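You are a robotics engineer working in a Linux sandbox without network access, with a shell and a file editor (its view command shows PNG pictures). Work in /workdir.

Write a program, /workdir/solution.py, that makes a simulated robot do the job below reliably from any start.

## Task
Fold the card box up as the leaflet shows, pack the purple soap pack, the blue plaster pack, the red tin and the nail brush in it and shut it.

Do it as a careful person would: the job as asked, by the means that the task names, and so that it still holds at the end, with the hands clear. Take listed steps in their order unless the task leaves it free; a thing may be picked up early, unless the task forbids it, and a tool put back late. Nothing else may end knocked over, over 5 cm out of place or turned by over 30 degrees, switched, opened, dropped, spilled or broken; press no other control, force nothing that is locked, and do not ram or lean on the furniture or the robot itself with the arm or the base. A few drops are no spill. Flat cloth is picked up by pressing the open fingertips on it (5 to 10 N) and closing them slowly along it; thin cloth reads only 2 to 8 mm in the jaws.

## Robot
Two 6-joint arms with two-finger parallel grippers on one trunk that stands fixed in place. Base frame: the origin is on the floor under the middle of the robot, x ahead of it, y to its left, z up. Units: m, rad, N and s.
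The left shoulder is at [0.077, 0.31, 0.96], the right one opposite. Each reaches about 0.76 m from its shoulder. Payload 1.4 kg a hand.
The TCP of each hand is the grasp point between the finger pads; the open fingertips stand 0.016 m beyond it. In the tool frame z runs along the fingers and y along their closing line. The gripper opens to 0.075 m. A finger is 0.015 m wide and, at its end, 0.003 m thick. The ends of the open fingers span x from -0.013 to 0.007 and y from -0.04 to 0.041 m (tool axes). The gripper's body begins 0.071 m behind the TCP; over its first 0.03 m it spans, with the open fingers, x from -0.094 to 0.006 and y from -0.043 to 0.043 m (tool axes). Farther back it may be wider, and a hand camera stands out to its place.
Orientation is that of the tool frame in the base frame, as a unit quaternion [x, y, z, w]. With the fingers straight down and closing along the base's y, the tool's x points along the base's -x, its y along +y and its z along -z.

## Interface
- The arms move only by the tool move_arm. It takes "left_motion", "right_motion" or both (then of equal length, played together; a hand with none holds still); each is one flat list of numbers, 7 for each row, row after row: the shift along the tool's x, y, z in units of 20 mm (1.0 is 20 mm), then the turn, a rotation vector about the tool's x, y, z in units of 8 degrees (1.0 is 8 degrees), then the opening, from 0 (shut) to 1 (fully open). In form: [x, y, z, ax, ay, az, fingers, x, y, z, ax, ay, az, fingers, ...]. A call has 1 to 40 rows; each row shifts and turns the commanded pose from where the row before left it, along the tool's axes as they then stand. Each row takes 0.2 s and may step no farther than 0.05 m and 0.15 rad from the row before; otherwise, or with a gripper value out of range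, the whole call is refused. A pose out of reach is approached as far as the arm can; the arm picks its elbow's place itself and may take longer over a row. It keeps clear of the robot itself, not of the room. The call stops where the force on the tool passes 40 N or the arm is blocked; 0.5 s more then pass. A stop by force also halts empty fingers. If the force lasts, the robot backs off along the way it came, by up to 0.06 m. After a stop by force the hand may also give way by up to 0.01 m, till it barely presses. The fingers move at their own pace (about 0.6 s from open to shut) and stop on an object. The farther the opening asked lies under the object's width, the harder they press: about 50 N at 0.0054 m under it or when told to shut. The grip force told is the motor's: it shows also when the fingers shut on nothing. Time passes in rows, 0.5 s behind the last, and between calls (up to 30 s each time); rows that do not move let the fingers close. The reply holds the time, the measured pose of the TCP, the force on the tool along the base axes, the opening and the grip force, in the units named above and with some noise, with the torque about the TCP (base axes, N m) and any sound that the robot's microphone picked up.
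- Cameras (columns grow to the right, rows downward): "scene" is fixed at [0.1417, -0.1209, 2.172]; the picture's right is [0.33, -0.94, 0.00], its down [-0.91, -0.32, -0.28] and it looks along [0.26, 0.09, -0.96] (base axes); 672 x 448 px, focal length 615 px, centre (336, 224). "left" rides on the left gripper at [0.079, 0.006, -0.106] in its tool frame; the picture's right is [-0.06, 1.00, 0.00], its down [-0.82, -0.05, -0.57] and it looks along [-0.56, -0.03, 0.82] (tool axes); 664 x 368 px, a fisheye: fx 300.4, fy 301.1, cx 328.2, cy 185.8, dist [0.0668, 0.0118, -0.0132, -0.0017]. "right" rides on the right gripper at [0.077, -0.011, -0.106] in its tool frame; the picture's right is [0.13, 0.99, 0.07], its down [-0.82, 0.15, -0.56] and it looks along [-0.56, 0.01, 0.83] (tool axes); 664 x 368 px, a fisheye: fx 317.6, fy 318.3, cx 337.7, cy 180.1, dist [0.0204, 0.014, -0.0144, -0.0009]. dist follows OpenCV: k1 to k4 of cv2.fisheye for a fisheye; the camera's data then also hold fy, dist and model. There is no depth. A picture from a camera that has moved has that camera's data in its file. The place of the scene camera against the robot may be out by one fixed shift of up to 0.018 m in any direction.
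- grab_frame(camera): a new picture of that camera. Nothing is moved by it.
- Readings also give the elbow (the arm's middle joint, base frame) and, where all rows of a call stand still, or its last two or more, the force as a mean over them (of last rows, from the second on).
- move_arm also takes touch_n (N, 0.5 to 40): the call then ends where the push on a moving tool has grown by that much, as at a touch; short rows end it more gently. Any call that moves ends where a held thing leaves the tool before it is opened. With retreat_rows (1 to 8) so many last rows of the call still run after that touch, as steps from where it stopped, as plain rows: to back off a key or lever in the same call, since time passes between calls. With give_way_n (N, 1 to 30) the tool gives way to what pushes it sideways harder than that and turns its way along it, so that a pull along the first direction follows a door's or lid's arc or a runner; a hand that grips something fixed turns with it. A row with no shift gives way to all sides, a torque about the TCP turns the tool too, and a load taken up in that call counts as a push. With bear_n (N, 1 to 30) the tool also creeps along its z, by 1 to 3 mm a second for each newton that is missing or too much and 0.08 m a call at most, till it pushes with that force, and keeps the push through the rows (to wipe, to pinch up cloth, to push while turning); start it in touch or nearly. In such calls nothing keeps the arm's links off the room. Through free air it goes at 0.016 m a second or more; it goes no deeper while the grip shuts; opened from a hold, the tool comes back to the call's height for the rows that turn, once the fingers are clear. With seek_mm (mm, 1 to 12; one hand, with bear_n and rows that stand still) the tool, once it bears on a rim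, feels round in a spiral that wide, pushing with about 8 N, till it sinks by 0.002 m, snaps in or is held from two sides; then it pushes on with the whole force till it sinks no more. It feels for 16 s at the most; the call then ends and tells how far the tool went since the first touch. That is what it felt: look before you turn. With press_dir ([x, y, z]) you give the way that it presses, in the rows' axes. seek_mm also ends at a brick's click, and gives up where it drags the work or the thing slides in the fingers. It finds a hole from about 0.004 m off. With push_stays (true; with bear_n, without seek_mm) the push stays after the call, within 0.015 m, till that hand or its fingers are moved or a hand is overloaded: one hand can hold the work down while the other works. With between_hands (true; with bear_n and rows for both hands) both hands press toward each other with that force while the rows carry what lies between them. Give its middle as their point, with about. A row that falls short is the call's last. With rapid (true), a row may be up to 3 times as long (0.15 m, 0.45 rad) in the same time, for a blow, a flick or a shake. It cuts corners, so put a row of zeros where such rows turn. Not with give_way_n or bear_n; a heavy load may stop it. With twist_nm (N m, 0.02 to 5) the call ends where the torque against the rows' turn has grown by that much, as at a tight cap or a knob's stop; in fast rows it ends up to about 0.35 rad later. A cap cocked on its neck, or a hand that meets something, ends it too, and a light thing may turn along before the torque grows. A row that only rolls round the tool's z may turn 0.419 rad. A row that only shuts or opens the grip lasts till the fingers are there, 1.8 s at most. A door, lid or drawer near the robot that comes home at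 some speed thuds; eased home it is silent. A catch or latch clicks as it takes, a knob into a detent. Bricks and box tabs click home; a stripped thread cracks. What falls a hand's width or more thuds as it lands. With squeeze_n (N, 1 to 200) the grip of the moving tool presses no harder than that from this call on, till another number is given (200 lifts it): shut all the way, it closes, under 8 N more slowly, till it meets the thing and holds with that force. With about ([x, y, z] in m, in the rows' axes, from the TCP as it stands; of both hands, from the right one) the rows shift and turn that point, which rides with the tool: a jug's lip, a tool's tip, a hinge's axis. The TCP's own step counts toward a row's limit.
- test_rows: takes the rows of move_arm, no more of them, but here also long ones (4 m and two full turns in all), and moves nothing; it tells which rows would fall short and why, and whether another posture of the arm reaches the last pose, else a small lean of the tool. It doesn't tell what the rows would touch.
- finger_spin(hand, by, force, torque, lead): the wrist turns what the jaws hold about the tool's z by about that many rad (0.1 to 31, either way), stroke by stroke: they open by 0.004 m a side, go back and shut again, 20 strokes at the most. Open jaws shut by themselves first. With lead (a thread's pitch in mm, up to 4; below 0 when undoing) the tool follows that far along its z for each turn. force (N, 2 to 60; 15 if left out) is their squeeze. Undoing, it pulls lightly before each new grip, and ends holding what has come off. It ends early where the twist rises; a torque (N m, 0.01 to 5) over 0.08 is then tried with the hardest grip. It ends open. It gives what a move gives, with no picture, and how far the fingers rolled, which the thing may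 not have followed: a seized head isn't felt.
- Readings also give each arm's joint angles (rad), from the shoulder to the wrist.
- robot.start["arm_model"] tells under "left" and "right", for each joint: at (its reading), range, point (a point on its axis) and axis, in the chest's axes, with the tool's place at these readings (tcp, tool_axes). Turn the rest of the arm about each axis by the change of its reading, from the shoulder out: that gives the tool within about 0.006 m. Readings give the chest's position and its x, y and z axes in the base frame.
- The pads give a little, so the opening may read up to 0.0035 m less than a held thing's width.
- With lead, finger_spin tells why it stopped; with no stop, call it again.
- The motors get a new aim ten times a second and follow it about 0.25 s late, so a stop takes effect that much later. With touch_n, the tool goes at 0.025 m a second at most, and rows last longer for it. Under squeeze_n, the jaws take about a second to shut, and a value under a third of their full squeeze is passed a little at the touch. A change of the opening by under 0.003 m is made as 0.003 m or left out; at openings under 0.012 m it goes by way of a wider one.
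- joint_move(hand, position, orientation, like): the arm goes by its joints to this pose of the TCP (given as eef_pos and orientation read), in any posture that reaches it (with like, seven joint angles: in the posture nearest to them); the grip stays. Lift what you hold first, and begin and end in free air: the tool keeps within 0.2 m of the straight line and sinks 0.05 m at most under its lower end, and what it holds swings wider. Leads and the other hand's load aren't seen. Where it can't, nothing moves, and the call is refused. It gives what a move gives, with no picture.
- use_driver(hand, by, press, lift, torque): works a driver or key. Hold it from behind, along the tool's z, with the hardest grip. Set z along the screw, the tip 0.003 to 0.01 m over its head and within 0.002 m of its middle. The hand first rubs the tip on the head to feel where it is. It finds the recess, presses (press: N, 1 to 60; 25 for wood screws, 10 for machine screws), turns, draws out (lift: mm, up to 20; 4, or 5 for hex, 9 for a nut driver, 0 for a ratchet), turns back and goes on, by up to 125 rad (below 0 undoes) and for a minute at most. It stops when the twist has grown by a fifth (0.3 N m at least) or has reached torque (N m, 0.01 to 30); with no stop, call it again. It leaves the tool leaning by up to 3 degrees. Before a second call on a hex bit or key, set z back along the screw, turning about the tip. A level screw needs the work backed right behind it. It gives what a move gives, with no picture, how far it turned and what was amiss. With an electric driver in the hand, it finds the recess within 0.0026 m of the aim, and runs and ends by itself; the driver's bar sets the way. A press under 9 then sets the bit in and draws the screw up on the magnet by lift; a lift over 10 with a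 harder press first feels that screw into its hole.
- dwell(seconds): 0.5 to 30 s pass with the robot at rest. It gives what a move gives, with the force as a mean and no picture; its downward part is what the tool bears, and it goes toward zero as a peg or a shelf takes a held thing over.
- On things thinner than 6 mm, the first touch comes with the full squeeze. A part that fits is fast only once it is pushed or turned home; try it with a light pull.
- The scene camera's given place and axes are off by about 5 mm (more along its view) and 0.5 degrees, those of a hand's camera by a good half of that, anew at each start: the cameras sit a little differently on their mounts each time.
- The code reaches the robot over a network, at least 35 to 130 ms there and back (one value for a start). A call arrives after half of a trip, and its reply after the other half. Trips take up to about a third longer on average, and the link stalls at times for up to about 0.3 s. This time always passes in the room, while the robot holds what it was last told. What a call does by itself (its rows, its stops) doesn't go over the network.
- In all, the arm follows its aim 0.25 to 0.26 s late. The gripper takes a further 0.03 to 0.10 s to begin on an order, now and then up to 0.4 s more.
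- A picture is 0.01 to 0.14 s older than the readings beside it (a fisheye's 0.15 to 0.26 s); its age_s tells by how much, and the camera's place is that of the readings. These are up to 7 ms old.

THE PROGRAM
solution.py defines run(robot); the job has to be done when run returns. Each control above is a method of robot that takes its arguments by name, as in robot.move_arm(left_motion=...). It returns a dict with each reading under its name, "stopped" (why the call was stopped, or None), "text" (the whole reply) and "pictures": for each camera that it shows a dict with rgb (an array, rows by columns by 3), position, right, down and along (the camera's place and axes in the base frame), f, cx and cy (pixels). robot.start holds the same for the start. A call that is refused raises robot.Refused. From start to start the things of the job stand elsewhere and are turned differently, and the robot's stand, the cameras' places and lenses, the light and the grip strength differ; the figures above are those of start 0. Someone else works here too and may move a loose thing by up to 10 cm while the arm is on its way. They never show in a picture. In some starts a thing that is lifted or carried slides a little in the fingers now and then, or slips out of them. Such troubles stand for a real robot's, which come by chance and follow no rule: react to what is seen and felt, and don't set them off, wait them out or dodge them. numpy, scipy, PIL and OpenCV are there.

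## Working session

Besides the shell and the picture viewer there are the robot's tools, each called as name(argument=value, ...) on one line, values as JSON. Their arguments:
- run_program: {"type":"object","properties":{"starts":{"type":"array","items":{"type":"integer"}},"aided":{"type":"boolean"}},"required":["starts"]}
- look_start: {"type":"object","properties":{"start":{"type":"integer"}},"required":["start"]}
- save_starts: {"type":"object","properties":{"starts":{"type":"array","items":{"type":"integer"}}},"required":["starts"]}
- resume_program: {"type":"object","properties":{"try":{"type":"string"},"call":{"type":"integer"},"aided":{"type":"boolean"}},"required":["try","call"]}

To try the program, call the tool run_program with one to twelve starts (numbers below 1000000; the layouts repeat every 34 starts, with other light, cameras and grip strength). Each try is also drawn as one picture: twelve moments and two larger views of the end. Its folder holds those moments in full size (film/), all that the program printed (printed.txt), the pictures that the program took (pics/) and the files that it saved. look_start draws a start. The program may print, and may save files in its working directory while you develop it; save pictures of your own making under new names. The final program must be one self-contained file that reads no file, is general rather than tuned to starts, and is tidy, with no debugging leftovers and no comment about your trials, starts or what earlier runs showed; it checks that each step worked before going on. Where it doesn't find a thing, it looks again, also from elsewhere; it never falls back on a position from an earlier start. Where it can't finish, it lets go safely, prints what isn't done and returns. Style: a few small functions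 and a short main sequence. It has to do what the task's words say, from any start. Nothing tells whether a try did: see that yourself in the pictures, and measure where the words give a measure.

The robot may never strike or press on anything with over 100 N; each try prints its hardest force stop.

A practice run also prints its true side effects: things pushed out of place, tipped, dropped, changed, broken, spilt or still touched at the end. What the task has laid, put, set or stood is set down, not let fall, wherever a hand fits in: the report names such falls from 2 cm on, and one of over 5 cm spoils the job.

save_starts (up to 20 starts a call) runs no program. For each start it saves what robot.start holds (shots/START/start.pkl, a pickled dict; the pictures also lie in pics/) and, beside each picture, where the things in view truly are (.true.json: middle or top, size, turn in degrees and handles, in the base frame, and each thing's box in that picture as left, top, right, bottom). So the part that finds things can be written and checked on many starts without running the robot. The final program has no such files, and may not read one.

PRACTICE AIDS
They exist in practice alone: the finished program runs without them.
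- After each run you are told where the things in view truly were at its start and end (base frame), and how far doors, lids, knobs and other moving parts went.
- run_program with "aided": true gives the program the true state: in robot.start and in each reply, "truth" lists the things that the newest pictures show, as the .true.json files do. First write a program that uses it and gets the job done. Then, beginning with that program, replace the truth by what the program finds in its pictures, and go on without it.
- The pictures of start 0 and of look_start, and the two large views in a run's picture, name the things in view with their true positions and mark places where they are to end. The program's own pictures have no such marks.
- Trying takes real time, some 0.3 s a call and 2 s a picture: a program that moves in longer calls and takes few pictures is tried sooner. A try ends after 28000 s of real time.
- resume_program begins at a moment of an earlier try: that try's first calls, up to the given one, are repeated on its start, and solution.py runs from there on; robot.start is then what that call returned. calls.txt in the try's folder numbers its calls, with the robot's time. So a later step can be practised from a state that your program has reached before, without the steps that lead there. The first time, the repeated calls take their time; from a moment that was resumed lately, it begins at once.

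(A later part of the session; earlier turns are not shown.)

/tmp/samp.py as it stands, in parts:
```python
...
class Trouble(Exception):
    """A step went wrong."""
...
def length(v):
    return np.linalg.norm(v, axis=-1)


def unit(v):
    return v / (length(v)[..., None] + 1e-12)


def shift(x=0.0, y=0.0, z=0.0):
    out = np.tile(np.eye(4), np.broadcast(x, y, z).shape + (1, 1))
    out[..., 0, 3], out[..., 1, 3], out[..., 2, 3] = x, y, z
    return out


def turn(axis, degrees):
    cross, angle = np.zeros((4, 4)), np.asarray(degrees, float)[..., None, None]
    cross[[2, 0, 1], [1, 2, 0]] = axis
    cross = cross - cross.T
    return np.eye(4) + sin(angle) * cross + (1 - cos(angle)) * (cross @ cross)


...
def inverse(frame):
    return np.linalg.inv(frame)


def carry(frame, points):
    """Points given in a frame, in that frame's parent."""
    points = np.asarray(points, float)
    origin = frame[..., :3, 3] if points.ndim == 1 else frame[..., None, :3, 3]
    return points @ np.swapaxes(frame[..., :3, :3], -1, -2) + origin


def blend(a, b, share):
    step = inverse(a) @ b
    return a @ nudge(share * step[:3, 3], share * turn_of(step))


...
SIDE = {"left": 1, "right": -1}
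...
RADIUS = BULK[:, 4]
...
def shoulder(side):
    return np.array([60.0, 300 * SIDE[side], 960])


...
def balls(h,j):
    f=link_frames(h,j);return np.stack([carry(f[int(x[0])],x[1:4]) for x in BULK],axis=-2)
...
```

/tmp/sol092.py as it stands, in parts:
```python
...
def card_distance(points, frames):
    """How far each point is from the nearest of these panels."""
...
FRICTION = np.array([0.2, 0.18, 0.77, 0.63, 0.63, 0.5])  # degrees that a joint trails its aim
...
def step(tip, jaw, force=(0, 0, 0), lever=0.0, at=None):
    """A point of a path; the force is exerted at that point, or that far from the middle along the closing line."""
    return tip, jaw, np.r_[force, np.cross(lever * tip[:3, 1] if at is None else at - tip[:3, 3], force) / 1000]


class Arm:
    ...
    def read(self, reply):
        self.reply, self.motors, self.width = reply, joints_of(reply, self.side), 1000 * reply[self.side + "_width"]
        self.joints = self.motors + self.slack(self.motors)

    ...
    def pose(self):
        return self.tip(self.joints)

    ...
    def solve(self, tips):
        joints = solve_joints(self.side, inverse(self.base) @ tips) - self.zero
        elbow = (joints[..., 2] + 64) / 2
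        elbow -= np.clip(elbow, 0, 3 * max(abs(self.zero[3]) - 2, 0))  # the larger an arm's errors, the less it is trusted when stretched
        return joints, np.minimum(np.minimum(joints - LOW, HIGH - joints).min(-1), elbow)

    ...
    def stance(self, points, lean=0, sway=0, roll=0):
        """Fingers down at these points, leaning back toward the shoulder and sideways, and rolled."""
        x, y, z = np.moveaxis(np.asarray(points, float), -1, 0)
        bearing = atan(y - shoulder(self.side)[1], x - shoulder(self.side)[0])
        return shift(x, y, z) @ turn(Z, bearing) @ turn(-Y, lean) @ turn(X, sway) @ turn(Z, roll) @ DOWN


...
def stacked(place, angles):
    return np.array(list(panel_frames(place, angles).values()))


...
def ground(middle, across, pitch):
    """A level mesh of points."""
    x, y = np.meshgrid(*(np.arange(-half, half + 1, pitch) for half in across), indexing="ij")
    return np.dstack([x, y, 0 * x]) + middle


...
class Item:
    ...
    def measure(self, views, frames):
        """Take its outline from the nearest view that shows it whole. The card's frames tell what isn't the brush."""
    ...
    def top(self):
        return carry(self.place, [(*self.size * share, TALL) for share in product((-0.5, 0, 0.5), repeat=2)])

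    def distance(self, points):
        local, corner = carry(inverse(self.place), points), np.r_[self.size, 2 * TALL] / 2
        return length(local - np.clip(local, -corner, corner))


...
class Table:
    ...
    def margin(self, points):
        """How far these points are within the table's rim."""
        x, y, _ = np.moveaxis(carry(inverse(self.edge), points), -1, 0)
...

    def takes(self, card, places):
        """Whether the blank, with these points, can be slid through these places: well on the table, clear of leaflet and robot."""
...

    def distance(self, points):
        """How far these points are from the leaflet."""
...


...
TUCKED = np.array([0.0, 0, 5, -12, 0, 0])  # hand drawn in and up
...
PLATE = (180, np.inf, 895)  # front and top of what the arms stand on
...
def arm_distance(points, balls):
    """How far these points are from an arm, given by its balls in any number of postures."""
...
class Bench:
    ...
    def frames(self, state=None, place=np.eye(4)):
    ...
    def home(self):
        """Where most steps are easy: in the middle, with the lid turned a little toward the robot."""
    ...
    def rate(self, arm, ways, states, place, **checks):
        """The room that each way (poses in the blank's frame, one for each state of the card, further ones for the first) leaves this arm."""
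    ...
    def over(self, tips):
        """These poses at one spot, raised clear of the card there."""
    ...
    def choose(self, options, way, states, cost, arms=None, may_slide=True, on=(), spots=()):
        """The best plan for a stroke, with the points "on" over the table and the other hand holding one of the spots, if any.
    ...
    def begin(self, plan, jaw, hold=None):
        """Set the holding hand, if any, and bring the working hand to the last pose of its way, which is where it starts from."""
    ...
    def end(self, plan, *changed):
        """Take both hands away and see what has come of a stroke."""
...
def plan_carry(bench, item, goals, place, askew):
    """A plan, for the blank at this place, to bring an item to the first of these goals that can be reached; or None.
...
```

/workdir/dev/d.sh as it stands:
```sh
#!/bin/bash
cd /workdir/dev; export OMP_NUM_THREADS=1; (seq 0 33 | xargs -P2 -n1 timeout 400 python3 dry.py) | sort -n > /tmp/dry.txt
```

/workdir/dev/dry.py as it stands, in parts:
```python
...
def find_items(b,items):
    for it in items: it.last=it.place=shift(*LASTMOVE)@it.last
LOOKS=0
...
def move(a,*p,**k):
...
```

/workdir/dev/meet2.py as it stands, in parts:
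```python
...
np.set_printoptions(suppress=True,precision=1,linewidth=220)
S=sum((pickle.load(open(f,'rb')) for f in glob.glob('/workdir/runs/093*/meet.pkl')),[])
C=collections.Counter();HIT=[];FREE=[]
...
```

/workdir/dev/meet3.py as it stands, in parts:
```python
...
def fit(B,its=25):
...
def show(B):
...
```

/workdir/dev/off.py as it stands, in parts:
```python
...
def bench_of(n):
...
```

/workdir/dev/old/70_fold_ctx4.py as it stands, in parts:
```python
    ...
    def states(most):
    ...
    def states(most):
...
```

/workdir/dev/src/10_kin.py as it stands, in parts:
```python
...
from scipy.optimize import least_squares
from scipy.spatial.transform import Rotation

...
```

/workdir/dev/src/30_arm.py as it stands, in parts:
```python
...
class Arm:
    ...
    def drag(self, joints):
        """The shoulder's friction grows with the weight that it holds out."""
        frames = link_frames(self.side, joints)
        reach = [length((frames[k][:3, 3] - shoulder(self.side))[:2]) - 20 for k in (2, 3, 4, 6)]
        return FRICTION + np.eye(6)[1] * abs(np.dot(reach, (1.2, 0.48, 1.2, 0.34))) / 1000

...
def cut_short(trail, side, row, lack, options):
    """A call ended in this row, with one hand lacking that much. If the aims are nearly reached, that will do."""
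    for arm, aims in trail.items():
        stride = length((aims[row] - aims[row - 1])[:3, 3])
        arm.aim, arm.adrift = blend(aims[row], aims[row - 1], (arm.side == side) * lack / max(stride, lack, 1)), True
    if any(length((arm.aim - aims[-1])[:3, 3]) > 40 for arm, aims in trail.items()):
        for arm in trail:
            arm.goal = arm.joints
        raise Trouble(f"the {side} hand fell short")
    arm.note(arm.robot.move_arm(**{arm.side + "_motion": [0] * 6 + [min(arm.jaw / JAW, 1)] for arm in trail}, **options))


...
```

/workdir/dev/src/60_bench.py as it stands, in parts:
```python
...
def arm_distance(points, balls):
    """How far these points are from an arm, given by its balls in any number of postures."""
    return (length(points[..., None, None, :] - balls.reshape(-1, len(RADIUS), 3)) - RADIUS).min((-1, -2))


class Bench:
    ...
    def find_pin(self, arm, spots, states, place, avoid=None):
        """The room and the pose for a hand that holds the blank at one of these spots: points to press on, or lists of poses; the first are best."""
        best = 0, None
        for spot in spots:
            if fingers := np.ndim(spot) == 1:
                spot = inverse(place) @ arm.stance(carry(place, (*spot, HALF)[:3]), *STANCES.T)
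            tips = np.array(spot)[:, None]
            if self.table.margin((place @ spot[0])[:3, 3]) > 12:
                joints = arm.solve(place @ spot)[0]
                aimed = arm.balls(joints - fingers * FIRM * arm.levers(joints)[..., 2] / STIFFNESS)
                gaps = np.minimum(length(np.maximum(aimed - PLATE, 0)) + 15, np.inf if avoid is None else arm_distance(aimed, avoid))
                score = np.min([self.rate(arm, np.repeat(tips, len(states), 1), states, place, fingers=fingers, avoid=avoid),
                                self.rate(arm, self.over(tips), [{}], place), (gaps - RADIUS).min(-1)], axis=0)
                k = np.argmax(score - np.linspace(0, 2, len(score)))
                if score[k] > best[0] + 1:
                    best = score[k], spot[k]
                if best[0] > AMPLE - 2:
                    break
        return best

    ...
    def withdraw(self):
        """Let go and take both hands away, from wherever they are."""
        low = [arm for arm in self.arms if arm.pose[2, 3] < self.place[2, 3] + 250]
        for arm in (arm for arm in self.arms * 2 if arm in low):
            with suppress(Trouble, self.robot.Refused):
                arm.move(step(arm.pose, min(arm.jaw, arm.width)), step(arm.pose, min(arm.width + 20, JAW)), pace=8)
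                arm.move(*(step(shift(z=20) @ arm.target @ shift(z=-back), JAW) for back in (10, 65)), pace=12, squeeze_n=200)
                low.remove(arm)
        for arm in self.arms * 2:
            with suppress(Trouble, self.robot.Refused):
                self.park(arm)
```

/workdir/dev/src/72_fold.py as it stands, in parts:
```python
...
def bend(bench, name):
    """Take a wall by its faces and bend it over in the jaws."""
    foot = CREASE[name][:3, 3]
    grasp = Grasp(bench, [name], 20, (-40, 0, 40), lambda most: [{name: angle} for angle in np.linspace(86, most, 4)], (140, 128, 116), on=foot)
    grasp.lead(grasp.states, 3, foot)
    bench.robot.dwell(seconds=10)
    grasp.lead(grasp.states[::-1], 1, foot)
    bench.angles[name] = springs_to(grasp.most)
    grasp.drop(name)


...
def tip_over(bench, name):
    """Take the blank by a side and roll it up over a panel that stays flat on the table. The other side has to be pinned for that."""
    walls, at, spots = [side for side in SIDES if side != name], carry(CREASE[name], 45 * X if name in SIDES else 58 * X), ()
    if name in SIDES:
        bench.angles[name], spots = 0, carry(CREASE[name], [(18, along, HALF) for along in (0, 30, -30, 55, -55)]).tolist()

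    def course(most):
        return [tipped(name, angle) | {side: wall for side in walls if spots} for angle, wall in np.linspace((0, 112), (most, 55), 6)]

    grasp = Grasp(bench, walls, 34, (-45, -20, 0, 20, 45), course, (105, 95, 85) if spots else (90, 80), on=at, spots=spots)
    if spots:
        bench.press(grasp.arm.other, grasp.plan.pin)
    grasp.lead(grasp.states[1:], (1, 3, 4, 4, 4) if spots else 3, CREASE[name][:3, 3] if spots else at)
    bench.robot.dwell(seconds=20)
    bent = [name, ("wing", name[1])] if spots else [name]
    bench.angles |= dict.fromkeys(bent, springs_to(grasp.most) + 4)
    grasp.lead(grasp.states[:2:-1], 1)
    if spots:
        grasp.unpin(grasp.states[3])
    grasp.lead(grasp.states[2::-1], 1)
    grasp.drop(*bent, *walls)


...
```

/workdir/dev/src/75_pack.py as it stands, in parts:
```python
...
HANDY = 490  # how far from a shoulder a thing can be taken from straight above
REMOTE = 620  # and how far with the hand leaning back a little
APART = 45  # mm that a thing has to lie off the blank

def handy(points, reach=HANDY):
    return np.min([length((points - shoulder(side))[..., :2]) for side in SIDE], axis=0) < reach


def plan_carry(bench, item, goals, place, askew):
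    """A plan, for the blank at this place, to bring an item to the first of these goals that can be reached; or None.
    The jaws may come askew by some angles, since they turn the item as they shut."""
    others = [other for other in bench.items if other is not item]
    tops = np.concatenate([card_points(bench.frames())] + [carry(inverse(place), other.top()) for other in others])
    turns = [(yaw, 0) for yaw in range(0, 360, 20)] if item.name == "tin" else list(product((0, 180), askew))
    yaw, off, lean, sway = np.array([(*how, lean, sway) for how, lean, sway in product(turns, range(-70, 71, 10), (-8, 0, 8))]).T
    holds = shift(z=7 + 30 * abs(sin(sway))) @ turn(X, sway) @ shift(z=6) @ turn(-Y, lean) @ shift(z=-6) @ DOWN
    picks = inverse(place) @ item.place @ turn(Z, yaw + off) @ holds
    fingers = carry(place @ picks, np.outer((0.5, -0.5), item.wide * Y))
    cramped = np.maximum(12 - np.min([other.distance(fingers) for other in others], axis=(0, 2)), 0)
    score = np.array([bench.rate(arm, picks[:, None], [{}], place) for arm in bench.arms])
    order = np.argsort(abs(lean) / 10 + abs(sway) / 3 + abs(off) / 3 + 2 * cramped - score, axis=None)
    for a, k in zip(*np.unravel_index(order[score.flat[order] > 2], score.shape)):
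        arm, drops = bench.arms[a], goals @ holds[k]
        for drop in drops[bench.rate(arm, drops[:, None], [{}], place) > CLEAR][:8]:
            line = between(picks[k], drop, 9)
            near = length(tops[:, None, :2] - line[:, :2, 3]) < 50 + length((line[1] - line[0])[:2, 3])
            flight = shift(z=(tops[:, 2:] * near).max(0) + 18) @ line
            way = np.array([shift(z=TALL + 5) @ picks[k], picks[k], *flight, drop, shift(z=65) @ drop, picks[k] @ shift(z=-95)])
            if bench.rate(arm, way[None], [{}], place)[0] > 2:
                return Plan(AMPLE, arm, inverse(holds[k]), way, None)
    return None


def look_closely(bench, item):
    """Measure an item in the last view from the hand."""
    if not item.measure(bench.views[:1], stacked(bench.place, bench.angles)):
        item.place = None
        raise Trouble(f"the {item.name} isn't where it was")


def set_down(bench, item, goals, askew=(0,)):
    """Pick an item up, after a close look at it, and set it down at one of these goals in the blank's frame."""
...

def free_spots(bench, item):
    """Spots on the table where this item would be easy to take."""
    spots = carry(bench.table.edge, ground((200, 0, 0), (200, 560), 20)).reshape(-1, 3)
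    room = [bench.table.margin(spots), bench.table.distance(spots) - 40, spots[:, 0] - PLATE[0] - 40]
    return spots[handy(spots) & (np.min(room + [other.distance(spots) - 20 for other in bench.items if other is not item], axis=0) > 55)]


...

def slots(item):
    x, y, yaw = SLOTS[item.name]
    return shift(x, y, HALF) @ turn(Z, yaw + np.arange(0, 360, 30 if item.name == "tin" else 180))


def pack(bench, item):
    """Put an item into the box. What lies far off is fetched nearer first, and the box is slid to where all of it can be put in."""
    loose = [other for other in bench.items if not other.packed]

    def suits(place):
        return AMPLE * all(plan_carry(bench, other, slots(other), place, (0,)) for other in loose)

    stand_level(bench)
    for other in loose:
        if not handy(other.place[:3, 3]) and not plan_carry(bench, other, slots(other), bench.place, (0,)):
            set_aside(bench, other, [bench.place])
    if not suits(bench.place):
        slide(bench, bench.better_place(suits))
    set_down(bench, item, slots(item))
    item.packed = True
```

run_program(starts=[113], aided=true)

```text
start 113: the program ran to its end; ended at 353 s after 2201 calls; force stops 0; side effects: none; picture: runs/094_start113/film.png
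truly, at the start (base frame, m): card box middle [0.37, 0.104, 0.732], turned 23.0 degrees; purple soap pack middle [0.334, 0.459, 0.742], turned -32.0 degrees; card box inside top [0.37, 0.105, 0.733], turned 23.0 degrees; blue plaster pack middle [0.561, 0.433, 0.741], turned 147.0 degrees; red tin middle [0.353, -0.256, 0.74], turned -56.0 degrees; nail brush middle [0.506, -0.257, 0.742], turned -120.0 degrees; card box left front ear middle [0.301, -0.043, 0.732], turned to -0.0 degrees (shut 90.0, open 0.0); card box wall top middle [0.424, -0.021, 0.732], turned to -0.0 degrees (shut 90.0, open 0.0); card box inner wall middle [0.436, -0.047, 0.732], turned to -0.0 degrees (shut 90.0, open 0.0); card box front wall middle [0.413, 0.005, 0.732], turned to -0.0 degrees (shut 90.0, open 0.0); card box back wall middle [0.328, 0.202, 0.732], turned to -0.0 degrees (shut 90.0, open 0.0); card box left side middle [0.258, 0.055, 0.732], turned to 0.0 degrees (shut 90.0, open 0.0); card box lid middle [0.288, 0.296, 0.732], turned to -0.0 degrees (shut 90.0, open 0.0); card box right back ear middle [0.44, 0.25, 0.732], turned to 0.0 degrees (shut 90.0, open 0.0); card box left back ear middle [0.216, 0.153, 0.732], turned to 0.0 degrees (shut 90.0, open 0.0); card box right lid wing middle [0.389, 0.343, 0.732], turned to 0.0 degrees (shut 90.0, open 0.0)
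truly, at the end (base frame, m): card box middle [0.37, 0.104, 0.732], turned 23.0 degrees; purple soap pack middle [0.334, 0.459, 0.742], turned -32.0 degrees; card box inside top [0.37, 0.105, 0.733], turned 23.0 degrees; blue plaster pack middle [0.561, 0.433, 0.741], turned 147.0 degrees; red tin middle [0.353, -0.256, 0.74], turned -56.0 degrees; nail brush middle [0.506, -0.257, 0.742], turned -120.0 degrees; card box left front ear middle [0.301, -0.043, 0.732], turned to -0.0 degrees (shut 90.0, open 0.0); card box wall top middle [0.424, -0.021, 0.732], turned to -0.0 degrees (shut 90.0, open 0.0); card box inner wall middle [0.436, -0.047, 0.732], turned to -0.0 degrees (shut 90.0, open 0.0); card box front wall middle [0.413, 0.005, 0.732], turned to -0.0 degrees (shut 90.0, open 0.0); card box back wall middle [0.328, 0.202, 0.732], turned to -0.0 degrees (shut 90.0, open 0.0); card box left side middle [0.258, 0.055, 0.732], turned to 0.0 degrees (shut 90.0, open 0.0); card box lid middle [0.288, 0.296, 0.732], turned to -0.0 degrees (shut 90.0, open 0.0); card box right back ear middle [0.44, 0.25, 0.732], turned to 0.0 degrees (shut 90.0, open 0.0); card box left back ear middle [0.216, 0.153, 0.732], turned to 0.0 degrees (shut 90.0, open 0.0); card box right lid wing middle [0.389, 0.343, 0.732], turned to 0.0 degrees (shut 90.0, open 0.0)
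truly, parts that move: card box left front ear turns from 90 (shut) to 0 (open) degrees: -0 at the start, -0 to -0 on the way, -0 at the end; card box wall top turns from 90 (shut) to 0 (open) degrees: -0 at the start, -0 to -0 on the way, -0 at the end; card box inner wall turns from 90 (shut) to 0 (open) degrees: -0 at the start, -0 to -0 on the way, -0 at the end; card box front wall turns from 90 (shut) to 0 (open) degrees: -0 at the start, -0 to -0 on the way, -0 at the end; card box back wall turns from 90 (shut) to 0 (open) degrees: -0 at the start, -0 to -0 on the way, -0 at the end; card box left side turns from 90 (shut) to 0 (open) degrees: 0 at the start, 0 to 0 on the way, 0 at the end; card box lid turns from 90 (shut) to 0 (open) degrees: -0 at the start, -0 to -0 on the way, -0 at the end; card box right back ear turns from 90 (shut) to 0 (open) degrees: 0 at the start, 0 to 0 on the way, 0 at the end
```

```bash
cd /workdir/dev; cp /tmp/sol092.py ../solution.py; sed -i "s#runs/093\*#runs/'+__import__('os').environ.get('R','093')+'*#" meet2.py; cat > meet4.py <<'E'
exec(open("/workdir/dev/meet3.py").read().split("if __name__=='__main__':\n  B=")[0])
out=pickle.load(open('/tmp/guard.pkl','rb'));show(out[24]);B=fit(out[24]);show(B);print(B.round().astype(int).tolist())
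E
R=094 ./py meet4.py
```

```text
24 310199 at [-38.4 -31.1 -25.3  -3.9   9.5  16.6  24.1] free [-32.3 -17.1  -5.3]
24 17834 at [-10.3  -7.6  -5.    1.7  10.   14.6  21.1] free [-11.   -1.5   4.8]
[[6, -87, -32, -83, 8], [6, -89, 26, -81, 9], [6, -45, -49, -60, -12], [6, -58, 52, -76, -10], [6, -4, -36, -89, 7], [6, -2, 42, -82, 1], [6, -45, -1, -167, 31], [6, 32, 5, -139, 5], [6, 92, 2, -135, 7], [6, -51, 38, -30, -13], [4, 3, 3, 9, 32], [3, 71, 2, -77, 32], [3, 67, 0, -54, 34], [3, 2, 1, -5, 49], [2, -3, 5, -2, 50], [2, 197, 0, 63, 43], [2, 128, -2, 62, 37], [1, 4, -6, 198, 43], [6, -22, -4, -19, 3], [6, 3, -12, -41, 3], [2, 40, -1, 55, 59], [2, 21, 44, 45, 46], [2, 26, -42, 47, 44], [6, 2, 1, -2, 3]]
```

```bash
cd /workdir/dev; cat > /tmp/ed.py <<'E'
import sys
sys.path.insert(0,'/workdir/dev'); from rep import rep
rep('10', '''(3, 5, 0, 0, 50), (2, 0, 0, 0, 46)]
    + [(2, x, 0, 60, 39) for x in (200, 150, 100, 50)] + [(1, 0, 0, z, 42) for z in (200, 140)]''',
'''(3, 5, 0, 0, 50), (2, 0, 0, 0, 50), (2, 40, 0, 55, 59)]
    + [(2, x, 0, 60, 39) for x in (200, 150, 100)] + [(2, 24, y, 46, 45) for y in (-43, 43)] + [(1, 0, 0, z, 42) for z in (200, 140)]''')
E
./py /tmp/ed.py; for r in 094 093; do R=$r ./py meet2.py | head -2 | tail -1 | cut -c1-130; done
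```

```text
at [-40.5 -35.6 -23.6 -10.4  -2.4   2.8  11.3  17.3  23.4] full [-44.8 -36.3 -27.8 -16.7  -8.3  -2.5   6.8  12.8  21. ] free [-45.
at [-39.8 -30.4 -21.8  -8.1   2.1  17.1  31.7  37.1  42.4] full [-44.9 -32.8 -25.4 -12.8  -3.2  11.3  25.8  32.4  41. ] free [-45.
```

```bash
cd /workdir/dev; cat > /tmp/ring.py <<'E'
exec(open("/workdir/dev/off.py").read())
b=bench_of(10);b.table.leaflet=shift(2000,0,740);a=b.arms[0]
for z4 in (0,5):
  a.zero[3]=z4;a.base=shift(4*z4);o=[]
  for lean in range(-20,81,10):
    r=np.arange(200,900,10);t=a.stance(np.c_[60+r,300+0*r,0*r+752],lean);s=b.rate(a,(inverse(b.place)@np.stack([t,shift(z=27)@t],1)),[{}],b.place)
    o.append((lean,*map(int,r[s>2][[0,-1]])) if (s>2).any() else lean)
  print(z4,*o)
for n in range(34):
  b=bench_of(n);b.items=[i for i in b.items if i.place is not None];o=[]
  for it in b.items:
    r=min(length((it.place[:3,3]-shoulder(s))[:2]) for s in SIDE);ok=[]
    for z4 in (0,5):
      for a in b.arms: a.zero[3]=z4;a.base=shift(4*z4)
      ok.append(int(bool(plan_carry(b,it,inverse(b.place)@it.place@turn(Z,range(0,360,12)),b.place,range(-36,37,12)))))
    if r>620 or not all(ok): o.append(f'{it.name[:4]} {it.place[:2,3].round()} r{r:.0f} {ok}')
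  if o: print(n,*o)
E
./py /tmp/ring.py
```

```text
0 (-20, 200, 390) (-10, 210, 440) (0, 240, 480) (10, 260, 520) (20, 280, 570) (30, 290, 610) (40, 300, 660) 50 60 70 80
5 (-20, 200, 400) (-10, 210, 440) (0, 240, 480) (10, 260, 530) (20, 280, 570) (30, 290, 620) (40, 300, 660) 50 60 70 80
1 tin [706. 274.] r647 [1, 1]
10 plas [674.  30.] r671 [0, 0]
15 nail [ 691. -351.] r633 [1, 1]
17 tin [651.  75.] r632 [1, 1]
23 tin [716. 259.] r657 [1, 1]
24 plas [720. 234.] r663 [1, 1] nail [675.  44.] r666 [0, 0]
29 nail [747. 191.] r696 [0, 1]
31 plas [689. 400.] r637 [1, 1]
33 soap [ 697. -201.] r645 [1, 1]
```

```bash
cd /workdir/dev; cat > /tmp/ring.py <<'E'
exec(open("/workdir/dev/off.py").read())
b=bench_of(10);b.table.leaflet=shift(2000,0,740);a=b.arms[0]
for roll in (0,45,90,-90,112):
  o=[]
  for lean in range(40,81,5):
    r=np.arange(200,900,5);t=a.stance(np.c_[60+r,300+0*r,0*r+b.place[2,3]+10],lean,0,roll);s=b.rate(a,(inverse(b.place)@np.stack([t,shift(z=27)@t],1)),[{}],b.place)
    o.append((lean,*map(int,r[s>2][[0,-1]])) if (s>2).any() else lean)
  print(roll,*o)
E
./py /tmp/ring.py
```

```text
0 (40, 300, 660) (45, 305, 680) (50, 305, 700) 55 60 65 70 75 80
45 (40, 280, 670) (45, 285, 690) (50, 295, 705) (55, 345, 720) 60 65 70 75 80
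90 (40, 280, 695) (45, 320, 710) (50, 355, 725) (55, 380, 735) (60, 395, 745) (65, 425, 750) 70 75 80
-90 (40, 280, 695) (45, 320, 710) (50, 355, 725) (55, 380, 735) (60, 395, 745) (65, 425, 750) 70 75 80
112 (40, 300, 705) (45, 350, 720) (50, 375, 735) (55, 390, 745) 60 65 70 75 80
```

```bash
cd /workdir/dev; cat > /tmp/ed.py <<'E'
import sys,re
sys.path.insert(0,'/workdir/dev'); from rep import rep
f='/workdir/dev/src/75_pack.py';s=open(f).read()
a,b=s.index('def free_spots'),s.index('def slots')
s=s[:a]+'''def free_places(bench, item, places):
    """Where this item could lie, well away from the blank in these places; the easiest come first."""
    spots = carry(bench.table.edge, ground((250, 0, 0), (250, 560), 20)).reshape(-1, 3)
    gaps = np.min([card_distance(spots, bench.frames(place=place)) for place in (*places, bench.home())], axis=0)
    room = [gaps - APART + 10, bench.table.margin(spots), bench.table.distance(spots) - 40, spots[:, 0] - PLATE[0] - 40, REMOTE + 25 - reach(spots)]
    free = np.min(room + [other.distance(spots) - 20 for other in bench.items if other is not item], axis=0) > 55
    order = np.argsort(length(spots - item.place[:3, 3]) / 5 - np.minimum(gaps, 180) + (reach(spots) > HANDY) * reach(spots))
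    return (shift(*spots[order[free[order]]][::2].T)[:, None] @ turn(Z, range(0, 360, 30))).reshape(-1, 4, 4)


def rake(bench, item):
    """Lay the shut fingers over the far edge of an item that lies too far off to be gripped, and draw it nearer."""
    middle = item.place[:3, 3]
    arm = min(bench.arms, key=lambda arm: length(middle - shoulder(arm.side)))
    out = unit((middle - shoulder(arm.side)) * (1, 1, 0))
    edge = next(k for k in range(99) if item.distance(middle + k * out) > 1)
    draw = next((k for k in range(30, 100) if bench.table.margin(middle - k * out) < 80), 100)

    def way(beyond, lean, roll):
        first, last = (arm.stance(middle + (edge + beyond - k * draw) * out + 12 * Z, lean - 10 * k, 0, roll) for k in (0, 1))
        return inverse(bench.place) @ [first, last, shift(*10 * out + 50 * Z) @ last, shift(z=25) @ first, shift(z=40) @ first @ shift(z=-50)]

    plan = bench.choose(product((20, 5, -10), range(30, 66, 5), (-110, -90, 90, 110)), way, [{}], lambda beyond, lean, roll: lean / 5 - beyond, [arm], False)
    bench.begin(plan, 0)
    first, last, away, hover, _ = inverse(inverse(bench.place) @ np.eye(4)) @ way(*plan.option)
    loose = [other for other in bench.items if not other.packed and length(other.place[:3, 3] - middle) < 200]
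    item.place = None
    arm.move(step(hover, 0), step(first, 0, -Z), step(last, 0, -Z - out), step(away, 0), pace=8)
    bench.end(plan)
    find_items(bench, loose)


def set_aside(bench, item, places):
    """Put an item where it is easy to take, well away from the blank in these places."""
    goals, askew = free_places(bench, item, places), range(-36, 37, 12)
    for _ in range(3):
        if reach(item.place[:3, 3]) > HANDY and not plan_carry(bench, item, inverse(bench.place) @ goals, bench.place, askew):
            rake(bench, item)
    set_down(bench, item, inverse(bench.place) @ goals, askew)


def clear_table(bench, places):
    """Set aside what lies too near to the blank in these places, or so far off that the box would bar the way to it; if there is room."""
    for item in bench.items:
        gap = min(card_distance(item.top(), bench.frames(place=place)).min() for place in places)
        if not item.packed and (gap < APART or reach(item.place[:3, 3]) > REMOTE) and len(free_places(bench, item, places)):
            set_aside(bench, item, places)


'''.replace("inverse(inverse(bench.place) @ np.eye(4))","bench.place")+s[b:]
open(f,'w').write(s)
rep('75','''def handy(points, reach=HANDY):
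    return np.min([length((points - shoulder(side))[..., :2]) for side in SIDE], axis=0) < reach
''','''def reach(points):
    return np.min([length((points - shoulder(side))[..., :2]) for side in SIDE], axis=0)
''','if not handy(other.place[:3, 3]) and','if reach(other.place[:3, 3]) > HANDY and',
'range(-70, 71, 10), (-8, 0, 8))','(-47, *range(-40, 41, 10), 47), (-8, 0, 8))')
rep('30','''        reach = [length((frames[k][:3, 3] - shoulder(self.side))[:2]) - 20 for k in (2, 3, 4, 6)]
        return FRICTION + np.eye(6)[1] * abs(np.dot(reach,''','''        spans = [length((frames[k][:3, 3] - shoulder(self.side))[:2]) - 20 for k in (2, 3, 4, 6)]
        return FRICTION + np.eye(6)[1] * abs(np.dot(spans,''',
'''        arm.aim, arm.adrift = blend(aims[row], aims[row - 1], (arm.side == side) * lack / max(stride, lack, 1)), True
''','''        arm.aim = blend(aims[row], aims[row - 1], (arm.side == side) * lack / max(stride, lack, 1))
        arm.goal, arm.adrift = arm.joints, True
''','''        for arm in trail:
            arm.goal = arm.joints
        raise''','''        raise''')
rep('60','arm_distance(aimed, avoid))','arm_distance(aimed, avoid) - 10)',
'''        low = [arm for arm in self.arms if arm.pose[2, 3] < self.place[2, 3] + 250]
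        for arm in (arm for arm in self.arms * 2 if arm in low):''','''        low = sorted((arm for arm in self.arms if arm.pose[2, 3] < self.place[2, 3] + 250), key=lambda arm: length(arm.load))
        for arm in (arm for arm in low * 2 if arm in low):''',
'"""Let go and take both hands away, from wherever they are."""','"""Let go and take both hands away, from wherever they are; a hand that pins the blank goes last."""')
rep('72','grasp.states[:2:-1], 1)','grasp.states[4:2:-1], 1)','grasp.states[::-1], 1, foot','grasp.states[-2::-1], 1, foot')
E
./py /tmp/ed.py; grep -n "handy\|draw_near\|free_spots\|reach\b" src/* aid.py dry.py | grep -v '"""' | cut -c1-150
```

```text
src/30_arm.py:171:        if short := re.search(r"(\w+) hand out of reach.*?\(row (\d+).*?short by ([\d.]+) m", reply["text"]):
src/30_arm.py:199:            raise Trouble(f"out of the {arm.side} hand's reach")
src/40_sight.py:77:    def match(self, pose, frames, reach):
src/40_sight.py:82:        pitch, normal = np.maximum(length(normal) * reach / 10, 0.8), unit(normal)
src/40_sight.py:112:def agreement(views, place, angles, reach=4):
src/40_sight.py:114:    return sum(view.match(view.pose, frames, reach)[0].sum() for view in views)
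src/40_sight.py:120:    for reach in reaches:
src/40_sight.py:122:        matches = [view.match(pose, frames, reach)[1] for view, pose in zip(views, poses)]
src/75_pack.py:12:def reach(points):
src/75_pack.py:78:    room = [gaps - APART + 10, bench.table.margin(spots), bench.table.distance(spots) - 40, spots[:, 0] - PLATE[0] - 40, REMOTE + 25
src/75_pack.py:80:    order = np.argsort(length(spots - item.place[:3, 3]) / 5 - np.minimum(gaps, 180) + (reach(spots) > HANDY) * reach(spots))
src/75_pack.py:110:        if reach(item.place[:3, 3]) > HANDY and not plan_carry(bench, item, inverse(bench.place) @ goals, bench.place, askew):
src/75_pack.py:119:        if not item.packed and (gap < APART or reach(item.place[:3, 3]) > REMOTE) and len(free_places(bench, item, places)):
src/75_pack.py:137:        if reach(other.place[:3, 3]) > HANDY and not plan_carry(bench, other, slots(other), bench.place, (0,)):
dry.py:55:    if sys._getframe(1).f_code.co_name=="draw_near": globals()["LASTMOVE"]=(p[-1][0]-p[1][0])[:3,3];say("draw",LASTMOVE[:2].round())
```

```bash
cd /workdir/dev; sed -i 's/\breach(/remoteness(/g' src/75_pack.py; cat > /tmp/ed.py <<'E'
import sys,re
sys.path.insert(0,'/workdir/dev'); from rep import rep
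rep('75','''    def way(beyond, lean, roll):''','''    def tips(beyond, lean, roll):''',
'''        return inverse(bench.place) @ [first, last, shift(*10 * out + 50 * Z) @ last, shift(z=25) @ first, shift(z=40) @ first @ shift(z=-50)]

    plan = bench.choose(product((20, 5, -10), range(30, 66, 5), (-110, -90, 90, 110)), way, [{}], lambda beyond, lean, roll: lean / 5 - beyond, [arm], False)
''','''        return [shift(z=25) @ first, first, last, shift(*10 * out + 50 * Z) @ last, shift(z=40) @ first @ shift(z=-50)]

    plan = bench.choose(product((20, 5, -10), range(30, 66, 5), (-110, -90, 90, 110)), lambda *option: inverse(bench.place) @ tips(*option), [{}],
                        lambda beyond, lean, roll: lean / 5 - beyond, [arm], False)
''','first, last, away, hover, _ = bench.place @ way(*plan.option)','hover, first, last, away, _ = tips(*plan.option)',
'''        if remoteness(item.place[:3, 3]) > HANDY and not plan_carry(bench, item, inverse(bench.place) @ goals, bench.place, askew):
            rake(bench, item)
''','''        if remoteness(item.place[:3, 3]) < HANDY or plan_carry(bench, item, inverse(bench.place) @ goals, bench.place, askew):
            break
        rake(bench, item)
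''','''def remoteness(points):
''','''def remoteness(points):
    """How far these points are from the nearer shoulder."""
''','''    room = [gaps - APART + 10, bench.table.margin(spots), bench.table.distance(spots) - 40, spots[:, 0] - PLATE[0] - 40, REMOTE + 25 - remoteness(spots)]
''','''    far = remoteness(spots)
    room = [gaps - APART + 10, bench.table.margin(spots), bench.table.distance(spots) - 40, spots[:, 0] - PLATE[0] - 40, REMOTE + 25 - far]
''','(remoteness(spots) > HANDY) * remoteness(spots))','far * (far > HANDY))',
'''def look_closely(bench, item):
    """Measure an item in the last view from the hand."""
    if not item.measure(bench.views[:1], stacked(bench.place, bench.angles)):
        item.place = None
        raise Trouble(f"the {item.name} isn't where it was")


''','','''            look_closely(bench, item)
''','''            if not item.measure(bench.views[:1], stacked(bench.place, bench.angles)):
                item.place = None
                raise Trouble(f"the {item.name} isn't where it was")
''')
E
./py /tmp/ed.py; sed -i 's/=="draw_near": globals()\["LASTMOVE"\]=(p\[-1\]/=="rake": globals()["LASTMOVE"]=(p[2]/; s/    for it in items: it.last=it.place=shift(\*LASTMOVE)@it.last/    for it in items: it.last=it.place=shift(*LASTMOVE*(it.place is None))@it.last/' dry.py; export OMP_NUM_THREADS=1; (V=1 timeout 500 ./py dry.py 10 > /tmp/o10 2>&1 & (V=1 timeout 500 ./py dry.py 29 24 > /tmp/o29 2>&1); wait); head -5 /tmp/o10 | cut -c1-200; grep -E "^[0-9]|draw|\([a-z]|FAIL|CRASH|room" /tmp/o29 | cut -c1-220
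```

```text
10 180s robot 1583s calls 372 looks 82 
 raise s+ l (20, 45, -110) 14  draw [-92.  40.] (plas 501,-511) (nail 507,450) [raise s+>400,-60/-6] 
 raise s+ l (0, 0, 1, -8) 14  
 raise s+ r (0, 0, -1, -8) 14  
 raise s+ r (-40, 1, 55) 13  
29 40s robot 1650s calls 391 looks 87 
 raise s+ l (5, 65, -90) 8  draw [-99.  16.] (nail 530,426) [raise s+>400,-90/-6] (plas 542,325) 
 tip_o s- r (('side', 1), -20, 0, 1) 8 [-114.6  -30.     1.5] !room tip_o s- 49 -33 -10 
 fold_ e+- r (0, 0, 225, 30) 14 [98.7 25.  29.9] [fold_ e-->460,-60/-6] (plas 643,336) 
24 95s robot 1562s calls 364 looks 80 (plas 517,451) 
 raise s+ l (20, 45, -110) 14  draw [-92.  38.] (nail 517,-470) [raise s+>400,-60/-6] 
```

```bash
cd /workdir/dev; cat > /tmp/ed.py <<'E'
import sys,re
sys.path.insert(0,'/workdir/dev'); from rep import rep
rep('75','(-47, *range(-40, 41, 10), 47)','(-45, *range(-50, 51, 10), 45)')
rep('60','self.rate(arm, self.over(tips), [{}], place),','self.rate(arm, self.over(tips), [{}], place, avoid=avoid),',
'''        """Go through free air, drawing the hand in as far as that takes."""''','''        """Go through free air, drawing the hand in as far as that takes, or swinging it round under the other arm."""''',
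'''        best = None
        for tuck in (0, 0.2, 0.4, 0.7, 1):
            corners = [start, *(j + tuck * (TUCKED - j) * (0, 1, 1, 1, 1, 0) for j in (start, end)), end]
            path = np.concatenate([np.linspace(a, b, int(abs(b - a).max() / 5) + 2)[1:] for a, b in zip(corners, corners[1:])])
''','''        tucks = [[j + tuck * (TUCKED - j) * (0, 1, 1, 1, 1, 0) for j in (start, end)] for tuck in (0, 0.2, 0.4, 0.7, 1)]
        swings, best = [[np.r_[(start[0] + end[0]) / 2, j[1:]]] for j in (start, end)], None
        for corners in tucks + swings:
            path = np.concatenate([np.linspace(a, b, int(abs(b - a).max() / 5) + 2)[1:] for a, b in zip([start] + corners, corners + [end])])
''')
E
./py /tmp/ed.py; export OMP_NUM_THREADS=1; (timeout 550 ./py dry.py 29 8 0 > /tmp/o10 2>&1 & (timeout 550 python3 -m cProfile -o /tmp/prof dry.py 2 > /tmp/o29 2>&1); wait); cat /tmp/o10 /tmp/o29 | cut -c1-400; python3 -c "
import pstats;pstats.Stats('/tmp/prof').sort_stats('cumtime').print_stats(28)" | grep -E "src/|linalg" | awk '{print $1,$2,$4,$6}' | sed 's#/workdir/dev/src/##'
```

```text
29 58s (nail) [raise s+>400,-90/-6] (plas) [tip_o s->500,-30/26] (plas) [fold_ e++>420,-60/10] [fold_ e-+>440,-60/18] [fold_ e-->460,-60/-6] (plas) FAIL roll_ inner ['until', 'roll_front', 'seat_tabs', 'press'] no hand gets there
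8 45s [raise s->420,90/-166] (plas) [tip_o s+>500,30/154] [fold_ e-+>420,60/170] [fold_ e+->460,60/-174] [fold_ e-->420,60/170] [flatt s+>460,60/162] FAIL roll_ inner ['until', 'roll_front', 'seat_tabs', 'press'] no hand gets there
0 67s [raise s->420,90/-166] (tin) [tip_o s+>520,60/162] [fold_ e-+>420,60/170] [fold_ e+->480,60/-174] [fold_ e-->420,60/170] [flatt s+>460,30/154] [roll_ inner>440,60/162] [tip_o back>440,60/154] [twist flap>440,60/178] [flatt w+>440,60/-174]Traceback (most recent call last):
  File "<string>", line 2, in <module>
    import pstats;pstats.Stats('/tmp/prof').sort_stats('cumtime').print_stats(28)
                  ~~~~~~~~~~~~^^^^^^^^^^^^^
    self.init(arg)
    ~~~~~~~~~^^^^^
    self.load_stats(arg)
    ~~~~~~~~~~~~~~~^^^^^
    with open(arg, 'rb') as f:
         ~~~~^^^^^^^^^^^
FileNotFoundError: [Errno 2] No such file or directory: '/tmp/prof'
```

```bash
cd /workdir/dev; cat > /tmp/ed.py <<'E'
import sys,re
sys.path.insert(0,'/workdir/dev'); from rep import rep
rep('60','self.rate(arm, self.over(tips), [{}], place, avoid=avoid),','self.rate(arm, self.over(tips), [{}], place, avoid=avoid if late else None),',
'def find_pin(self, arm, spots, states, place, avoid=None):','def find_pin(self, arm, spots, states, place, avoid=None, late=False):',
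'''or lists of poses; the first are best."""''','''or lists of poses; the first are best.
        If late, it comes when the arm to avoid is there already."""''',
'on=(), spots=()):','on=(), spots=(), late=False):','arm.balls(arm.solve(place @ ways[k])[0]))','arm.balls(arm.solve(place @ ways[k])[0]), late)')
rep('70','self.most == mosts[-1], **needs)','self.most == mosts[-1], late=not pinned, **needs)')
E
./py /tmp/ed.py; export OMP_NUM_THREADS=1; (timeout 550 ./py dry.py 29 8 0 > /tmp/o10 2>&1 & (V=1 timeout 560 python3 -m cProfile -o /tmp/prof dry.py 2 > /tmp/o29 2>&1); wait); cat /tmp/o10 /tmp/o29 | cut -c1-400; python3 -c "
import pstats;pstats.Stats('/tmp/prof').sort_stats('cumtime').print_stats(34)" | grep -E "src/|linalg" | awk '{print $1,$2,$4,$6}' | sed 's#/workdir/dev/src/##'; sed -n 20,72p src/10_kin.py
```

```text
29 65s (nail) [raise s+>400,-90/-6] (plas) [tip_o s->500,-30/26] (plas) [fold_ e++>420,-60/10] [fold_ e-+>440,-60/18] [fold_ e-->460,-60/-6] (plas) [tip_o back>440,-60/26] [twist flap>440,-60/2] [flatt w->420,-60/-14]
8 62s [raise s->420,90/-166] (plas) [tip_o s+>500,30/154] [fold_ e-+>420,60/170] [fold_ e+->460,60/-174] [fold_ e-->420,60/170] [flatt s+>460,60/162] !room roll_ inner -0 -0 49 [tip_o back>460,60/146] [twist flap>420,60/178] [flatt w+>440,60/-174]
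0 53s [raise s->420,90/-166] (tin) [tip_o s+>520,60/162] [fold_ e-+>420,60/170] [fold_ e+->480,60/-174] [fold_ e-->420,60/170] [flatt s+>460,30/154] [roll_ inner>440,60/162] !room roll_ inner -0 -0 49 [tip_o back>440,60/154] [twist flap>440,60/178] [flatt w+>440,60/-174]
2 529s robot 1513s calls 348 looks 76 
 raise s+ r (-40, 1, 55) 14  
 raise s+ r (('side', 1), 0, 10, -1) 14  [tip_o s->400,-150/18] (plas 475,-520) 
 tip_o s- r (('side', 1), 0, 0, -1) 14  
 tip_o s- l (('side', 1), 45, -40, 1) 11 [-114.6  -30.     1.5] 
 flatt s- r (25, -100, 40, 0) 14 [  0.  110.    1.5] 
 flatt s+ r (25, -60, 40, 0) 14 [  0.  110.    1.5] 
 fold_ e++ l (-30, 0, 45, 30) 14 [ 98.7 -40.   29.9] 
 fold_ e-+ l (-60, 0, 45, 30) 14 [-98.7 -25.   29.9] [fold_ e+->420,-60/10] 
 fold_ e+- r (('side', -1), 0, 0, 1) 14  
 fold_ e+- r (0, 0, 180, 30) 14 [98.7 25.  29.9] [fold_ e-->380,-60/2] 
 fold_ e-- l (('side', -1), 0, 0, -1) 14  
 fold_ e-- r (0, 0, 315, 30) 14 [-98.7  25.   29.9] 
 flatt s- r (25, -60, 40, 0) 14 [0.  0.  1.5] 
 flatt s+ r (25, -40, 40, 0) 14 [-50.   40.    1.5] [tip_o front>420,-60/18] 
 tip_o front r (('side', -1), 0, 0, 1) 14  
 tip_o front r (('side', -1), 0, 10, -1) 14  
 curl rim r ('inner', 0, 30, -1) 13  
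 roll_ inner r (20, -1) 14 [ 0.  30.   1.5] !room roll_ inner 51 -0 -0 !room roll_ inner -1 -1 49 [tip_o back>440,-60/26] 
 tip_o back r (('side', -1), 0, 0, 1) 14  
 tip_o back r (('side', -1), -20, -50, 1) 10  
 twist w+ l (('wing', 1), 0, -60, 1) 14 [-0.   0.   1.5] [twist flap>420,-60/2] 
 twist flap r (('side', -1), 0, 0, 1) 14  
 twist flap l ('flap', 30, -50, 1) 13 [-0.   0.   1.5] 
 flatt w+ l (0, 60, 40, 0) 14 [-50.  210.    1.5] 
 flatt w- l (0, 80, 40, 0) 7 [ 50.  210.    1.5] 
 shut l (70, 0, 1) 14  
 shut r (35, 0, 60) 14  
 shut r (0, -1) 14 
1 0.000 529.472 79_main.py:58(run)
18 0.000 525.759 79_main.py:25(fold)
32/26 0.005 519.474 60_bench.py:111(choose)
1 0.000 516.055 79_main.py:29(fold_tray)
307 0.049 515.834 60_bench.py:117(best)
1111 0.950 509.200 60_bench.py:90(find_pin)
13/9 0.002 506.075 70_handle.py:71(__init__)
3 0.000 504.508 72_fold.py:66(tip_over)
6 0.005 499.653 60_bench.py:140(better_place)
251 0.001 499.065 60_bench.py:134(<lambda>)
23397 162.079 452.587 60_bench.py:16(arm_distance)
11331 1.283 340.989 60_bench.py:75(rate)
23186 2.843 332.909 60_bench.py:62(room)
378815 0.553 286.870 10_kin.py:36(length)
29835 0.895 17.049 30_arm.py:59(balls)
1592525 11.447 13.684 10_kin.py:69(carry)
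60898 2.637 13.190 10_kin.py:120(link_frames)
6 0.001 12.733 72_fold.py:97(flatten)
23410 0.926 11.593 20_card.py:69(card_distance)
547490 7.588 11.459 10_kin.py:50(turn)
1 0.000 10.675 79_main.py:44(fold_lid)
299 0.048 9.503 30_arm.py:186(together)
22875 0.997 9.409 30_arm.py:53(solve)
286 0.004 9.124 30_arm.py:113(move)
23236 2.289 7.124 10_kin.py:129(solve_joints)
X, Y, Z = np.eye(3)
DOWN = np.diag([-1.0, 1.0, -1.0, 1.0])


def sin(degrees):
    return np.sin(np.radians(degrees))


def cos(degrees):
    return np.cos(np.radians(degrees))


def atan(y, x):
    return np.degrees(np.arctan2(y, x))


def length(v):
    return np.linalg.norm(v, axis=-1)


def unit(v):
    return v / (length(v)[..., None] + 1e-12)


def shift(x=0.0, y=0.0, z=0.0):
    out = np.tile(np.eye(4), np.broadcast(x, y, z).shape + (1, 1))
    out[..., 0, 3], out[..., 1, 3], out[..., 2, 3] = x, y, z
    return out


def turn(axis, degrees):
    cross, angle = np.zeros((4, 4)), np.asarray(degrees, float)[..., None, None]
    cross[[2, 0, 1], [1, 2, 0]] = axis
    cross = cross - cross.T
    return np.eye(4) + sin(angle) * cross + (1 - cos(angle)) * (cross @ cross)


def turn_of(frame):
    return Rotation.from_matrix(frame[:3, :3]).as_rotvec(degrees=True)


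def nudge(move, twist):
    return shift(*move) @ turn(unit(twist), length(twist))


def inverse(frame):
    return np.linalg.inv(frame)


def carry(frame, points):
    """Points given in a frame, in that frame's parent."""
    points = np.asarray(points, float)
    origin = frame[..., :3, 3] if points.ndim == 1 else frame[..., None, :3, 3]
```

```bash
cd /workdir/dev; cat > /tmp/ed.py <<'E'
import sys,re
sys.path.insert(0,'/workdir/dev'); from rep import rep
rep('10','(2, 0, 0, 0, 50), (2, 40, 0, 55, 59)]','(2, 0, 0, 0, 46), (2, 40, 0, 55, 53)]','(2, 24, y, 46, 45)','(2, 24, y, 46, 39)',
'from scipy.spatial.transform','from scipy.spatial.distance import cdist\nfrom scipy.spatial.transform')
rep('60','''    return (length(points[..., None, None, :] - balls.reshape(-1, len(RADIUS), 3)) - RADIUS).min((-1, -2))
''','''    return (cdist(points.reshape(-1, 3), balls.reshape(-1, 3)) - np.resize(RADIUS, balls.size // 3)).min(-1).reshape(points.shape[:-1])
''','avoid=avoid if late else None','avoid=avoid[0] if late else None','when the arm to avoid is there already','when the arm to avoid is in its first posture already')
E
./py /tmp/ed.py; time timeout 575 ./d.sh; sed -E 's/!room roll_ inner -?[0-9]+ -[01] -?[0-9]+//g; s/\[(fold_|twist|flatt|raise|pack)[^]]*\] ?/./g' /tmp/dry.txt | cut -c1-220
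```

```text
real	9m35.009s
user	17m57.025s
sys	0m3.407s
```

```bash
cd /workdir/dev; cat > d.sh <<'E'
#!/bin/bash
cd /workdir/dev; export OMP_NUM_THREADS=1; seq 0 33 | xargs -P2 -n1 timeout 400 python3 dry.py > /tmp/dry.txt
E
cat > ds.sh <<'E'
#!/bin/bash
sort -n /tmp/dry.txt | sed -E 's/ ?!room roll_ inner -?[0-9]+ -[01] -?[0-9]+//g; s/\[(fold_|twist|flatt|raise|pack|tip_o [fb])[^]]*\] ?/./g' | cut -c1-${W:-200}
E
chmod +x d.sh ds.sh; pkill -f dry.py; (nohup ./d.sh >/dev/null 2>&1 &); sleep 420; ./ds.sh
```

```text
0 27s .(tin) [tip_o s+>520,60/162] ....[roll_ inner>440,60/162] ...
1 52s (soap) (tin) .[tip_o s->460,-60/10] .....
2 61s [tip_o s->460,-30/10] .....
3 37s (nail) .[tip_o s->480,-60/18] ..(plas) ....
4 65s (soap) .(tin) (nail) [tip_o s->460,-60/10] .....
5 70s .(soap) (plas) [tip_o s+>460,30/170] .......
6 62s (soap) .(plas) [tip_o s->460,-60/10] .....
7 34s (nail) .(soap) [tip_o s->460,-60/10] ....
8 26s .(plas) [tip_o s+>500,60/154] !room tip_o s+ 49 -2 9 .......
9 35s (tin) (nail) .(soap) [tip_o s->460,-90/10] ....
10 57s (plas) (nail) .[tip_o s->460,-30/10] .....
11 62s (soap) [tip_o s->460,-60/10] (tin) (nail) .....
12 20s .(soap) [tip_o s->480,-60/18] (nail) .....
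13 47s (tin) [tip_o s->420,-120/18] ....
14 68s (soap) .[tip_o s->460,-90/10] (plas) .....
```

```bash
cd /workdir/dev; ./py b.py
```

```text
(no output)
```

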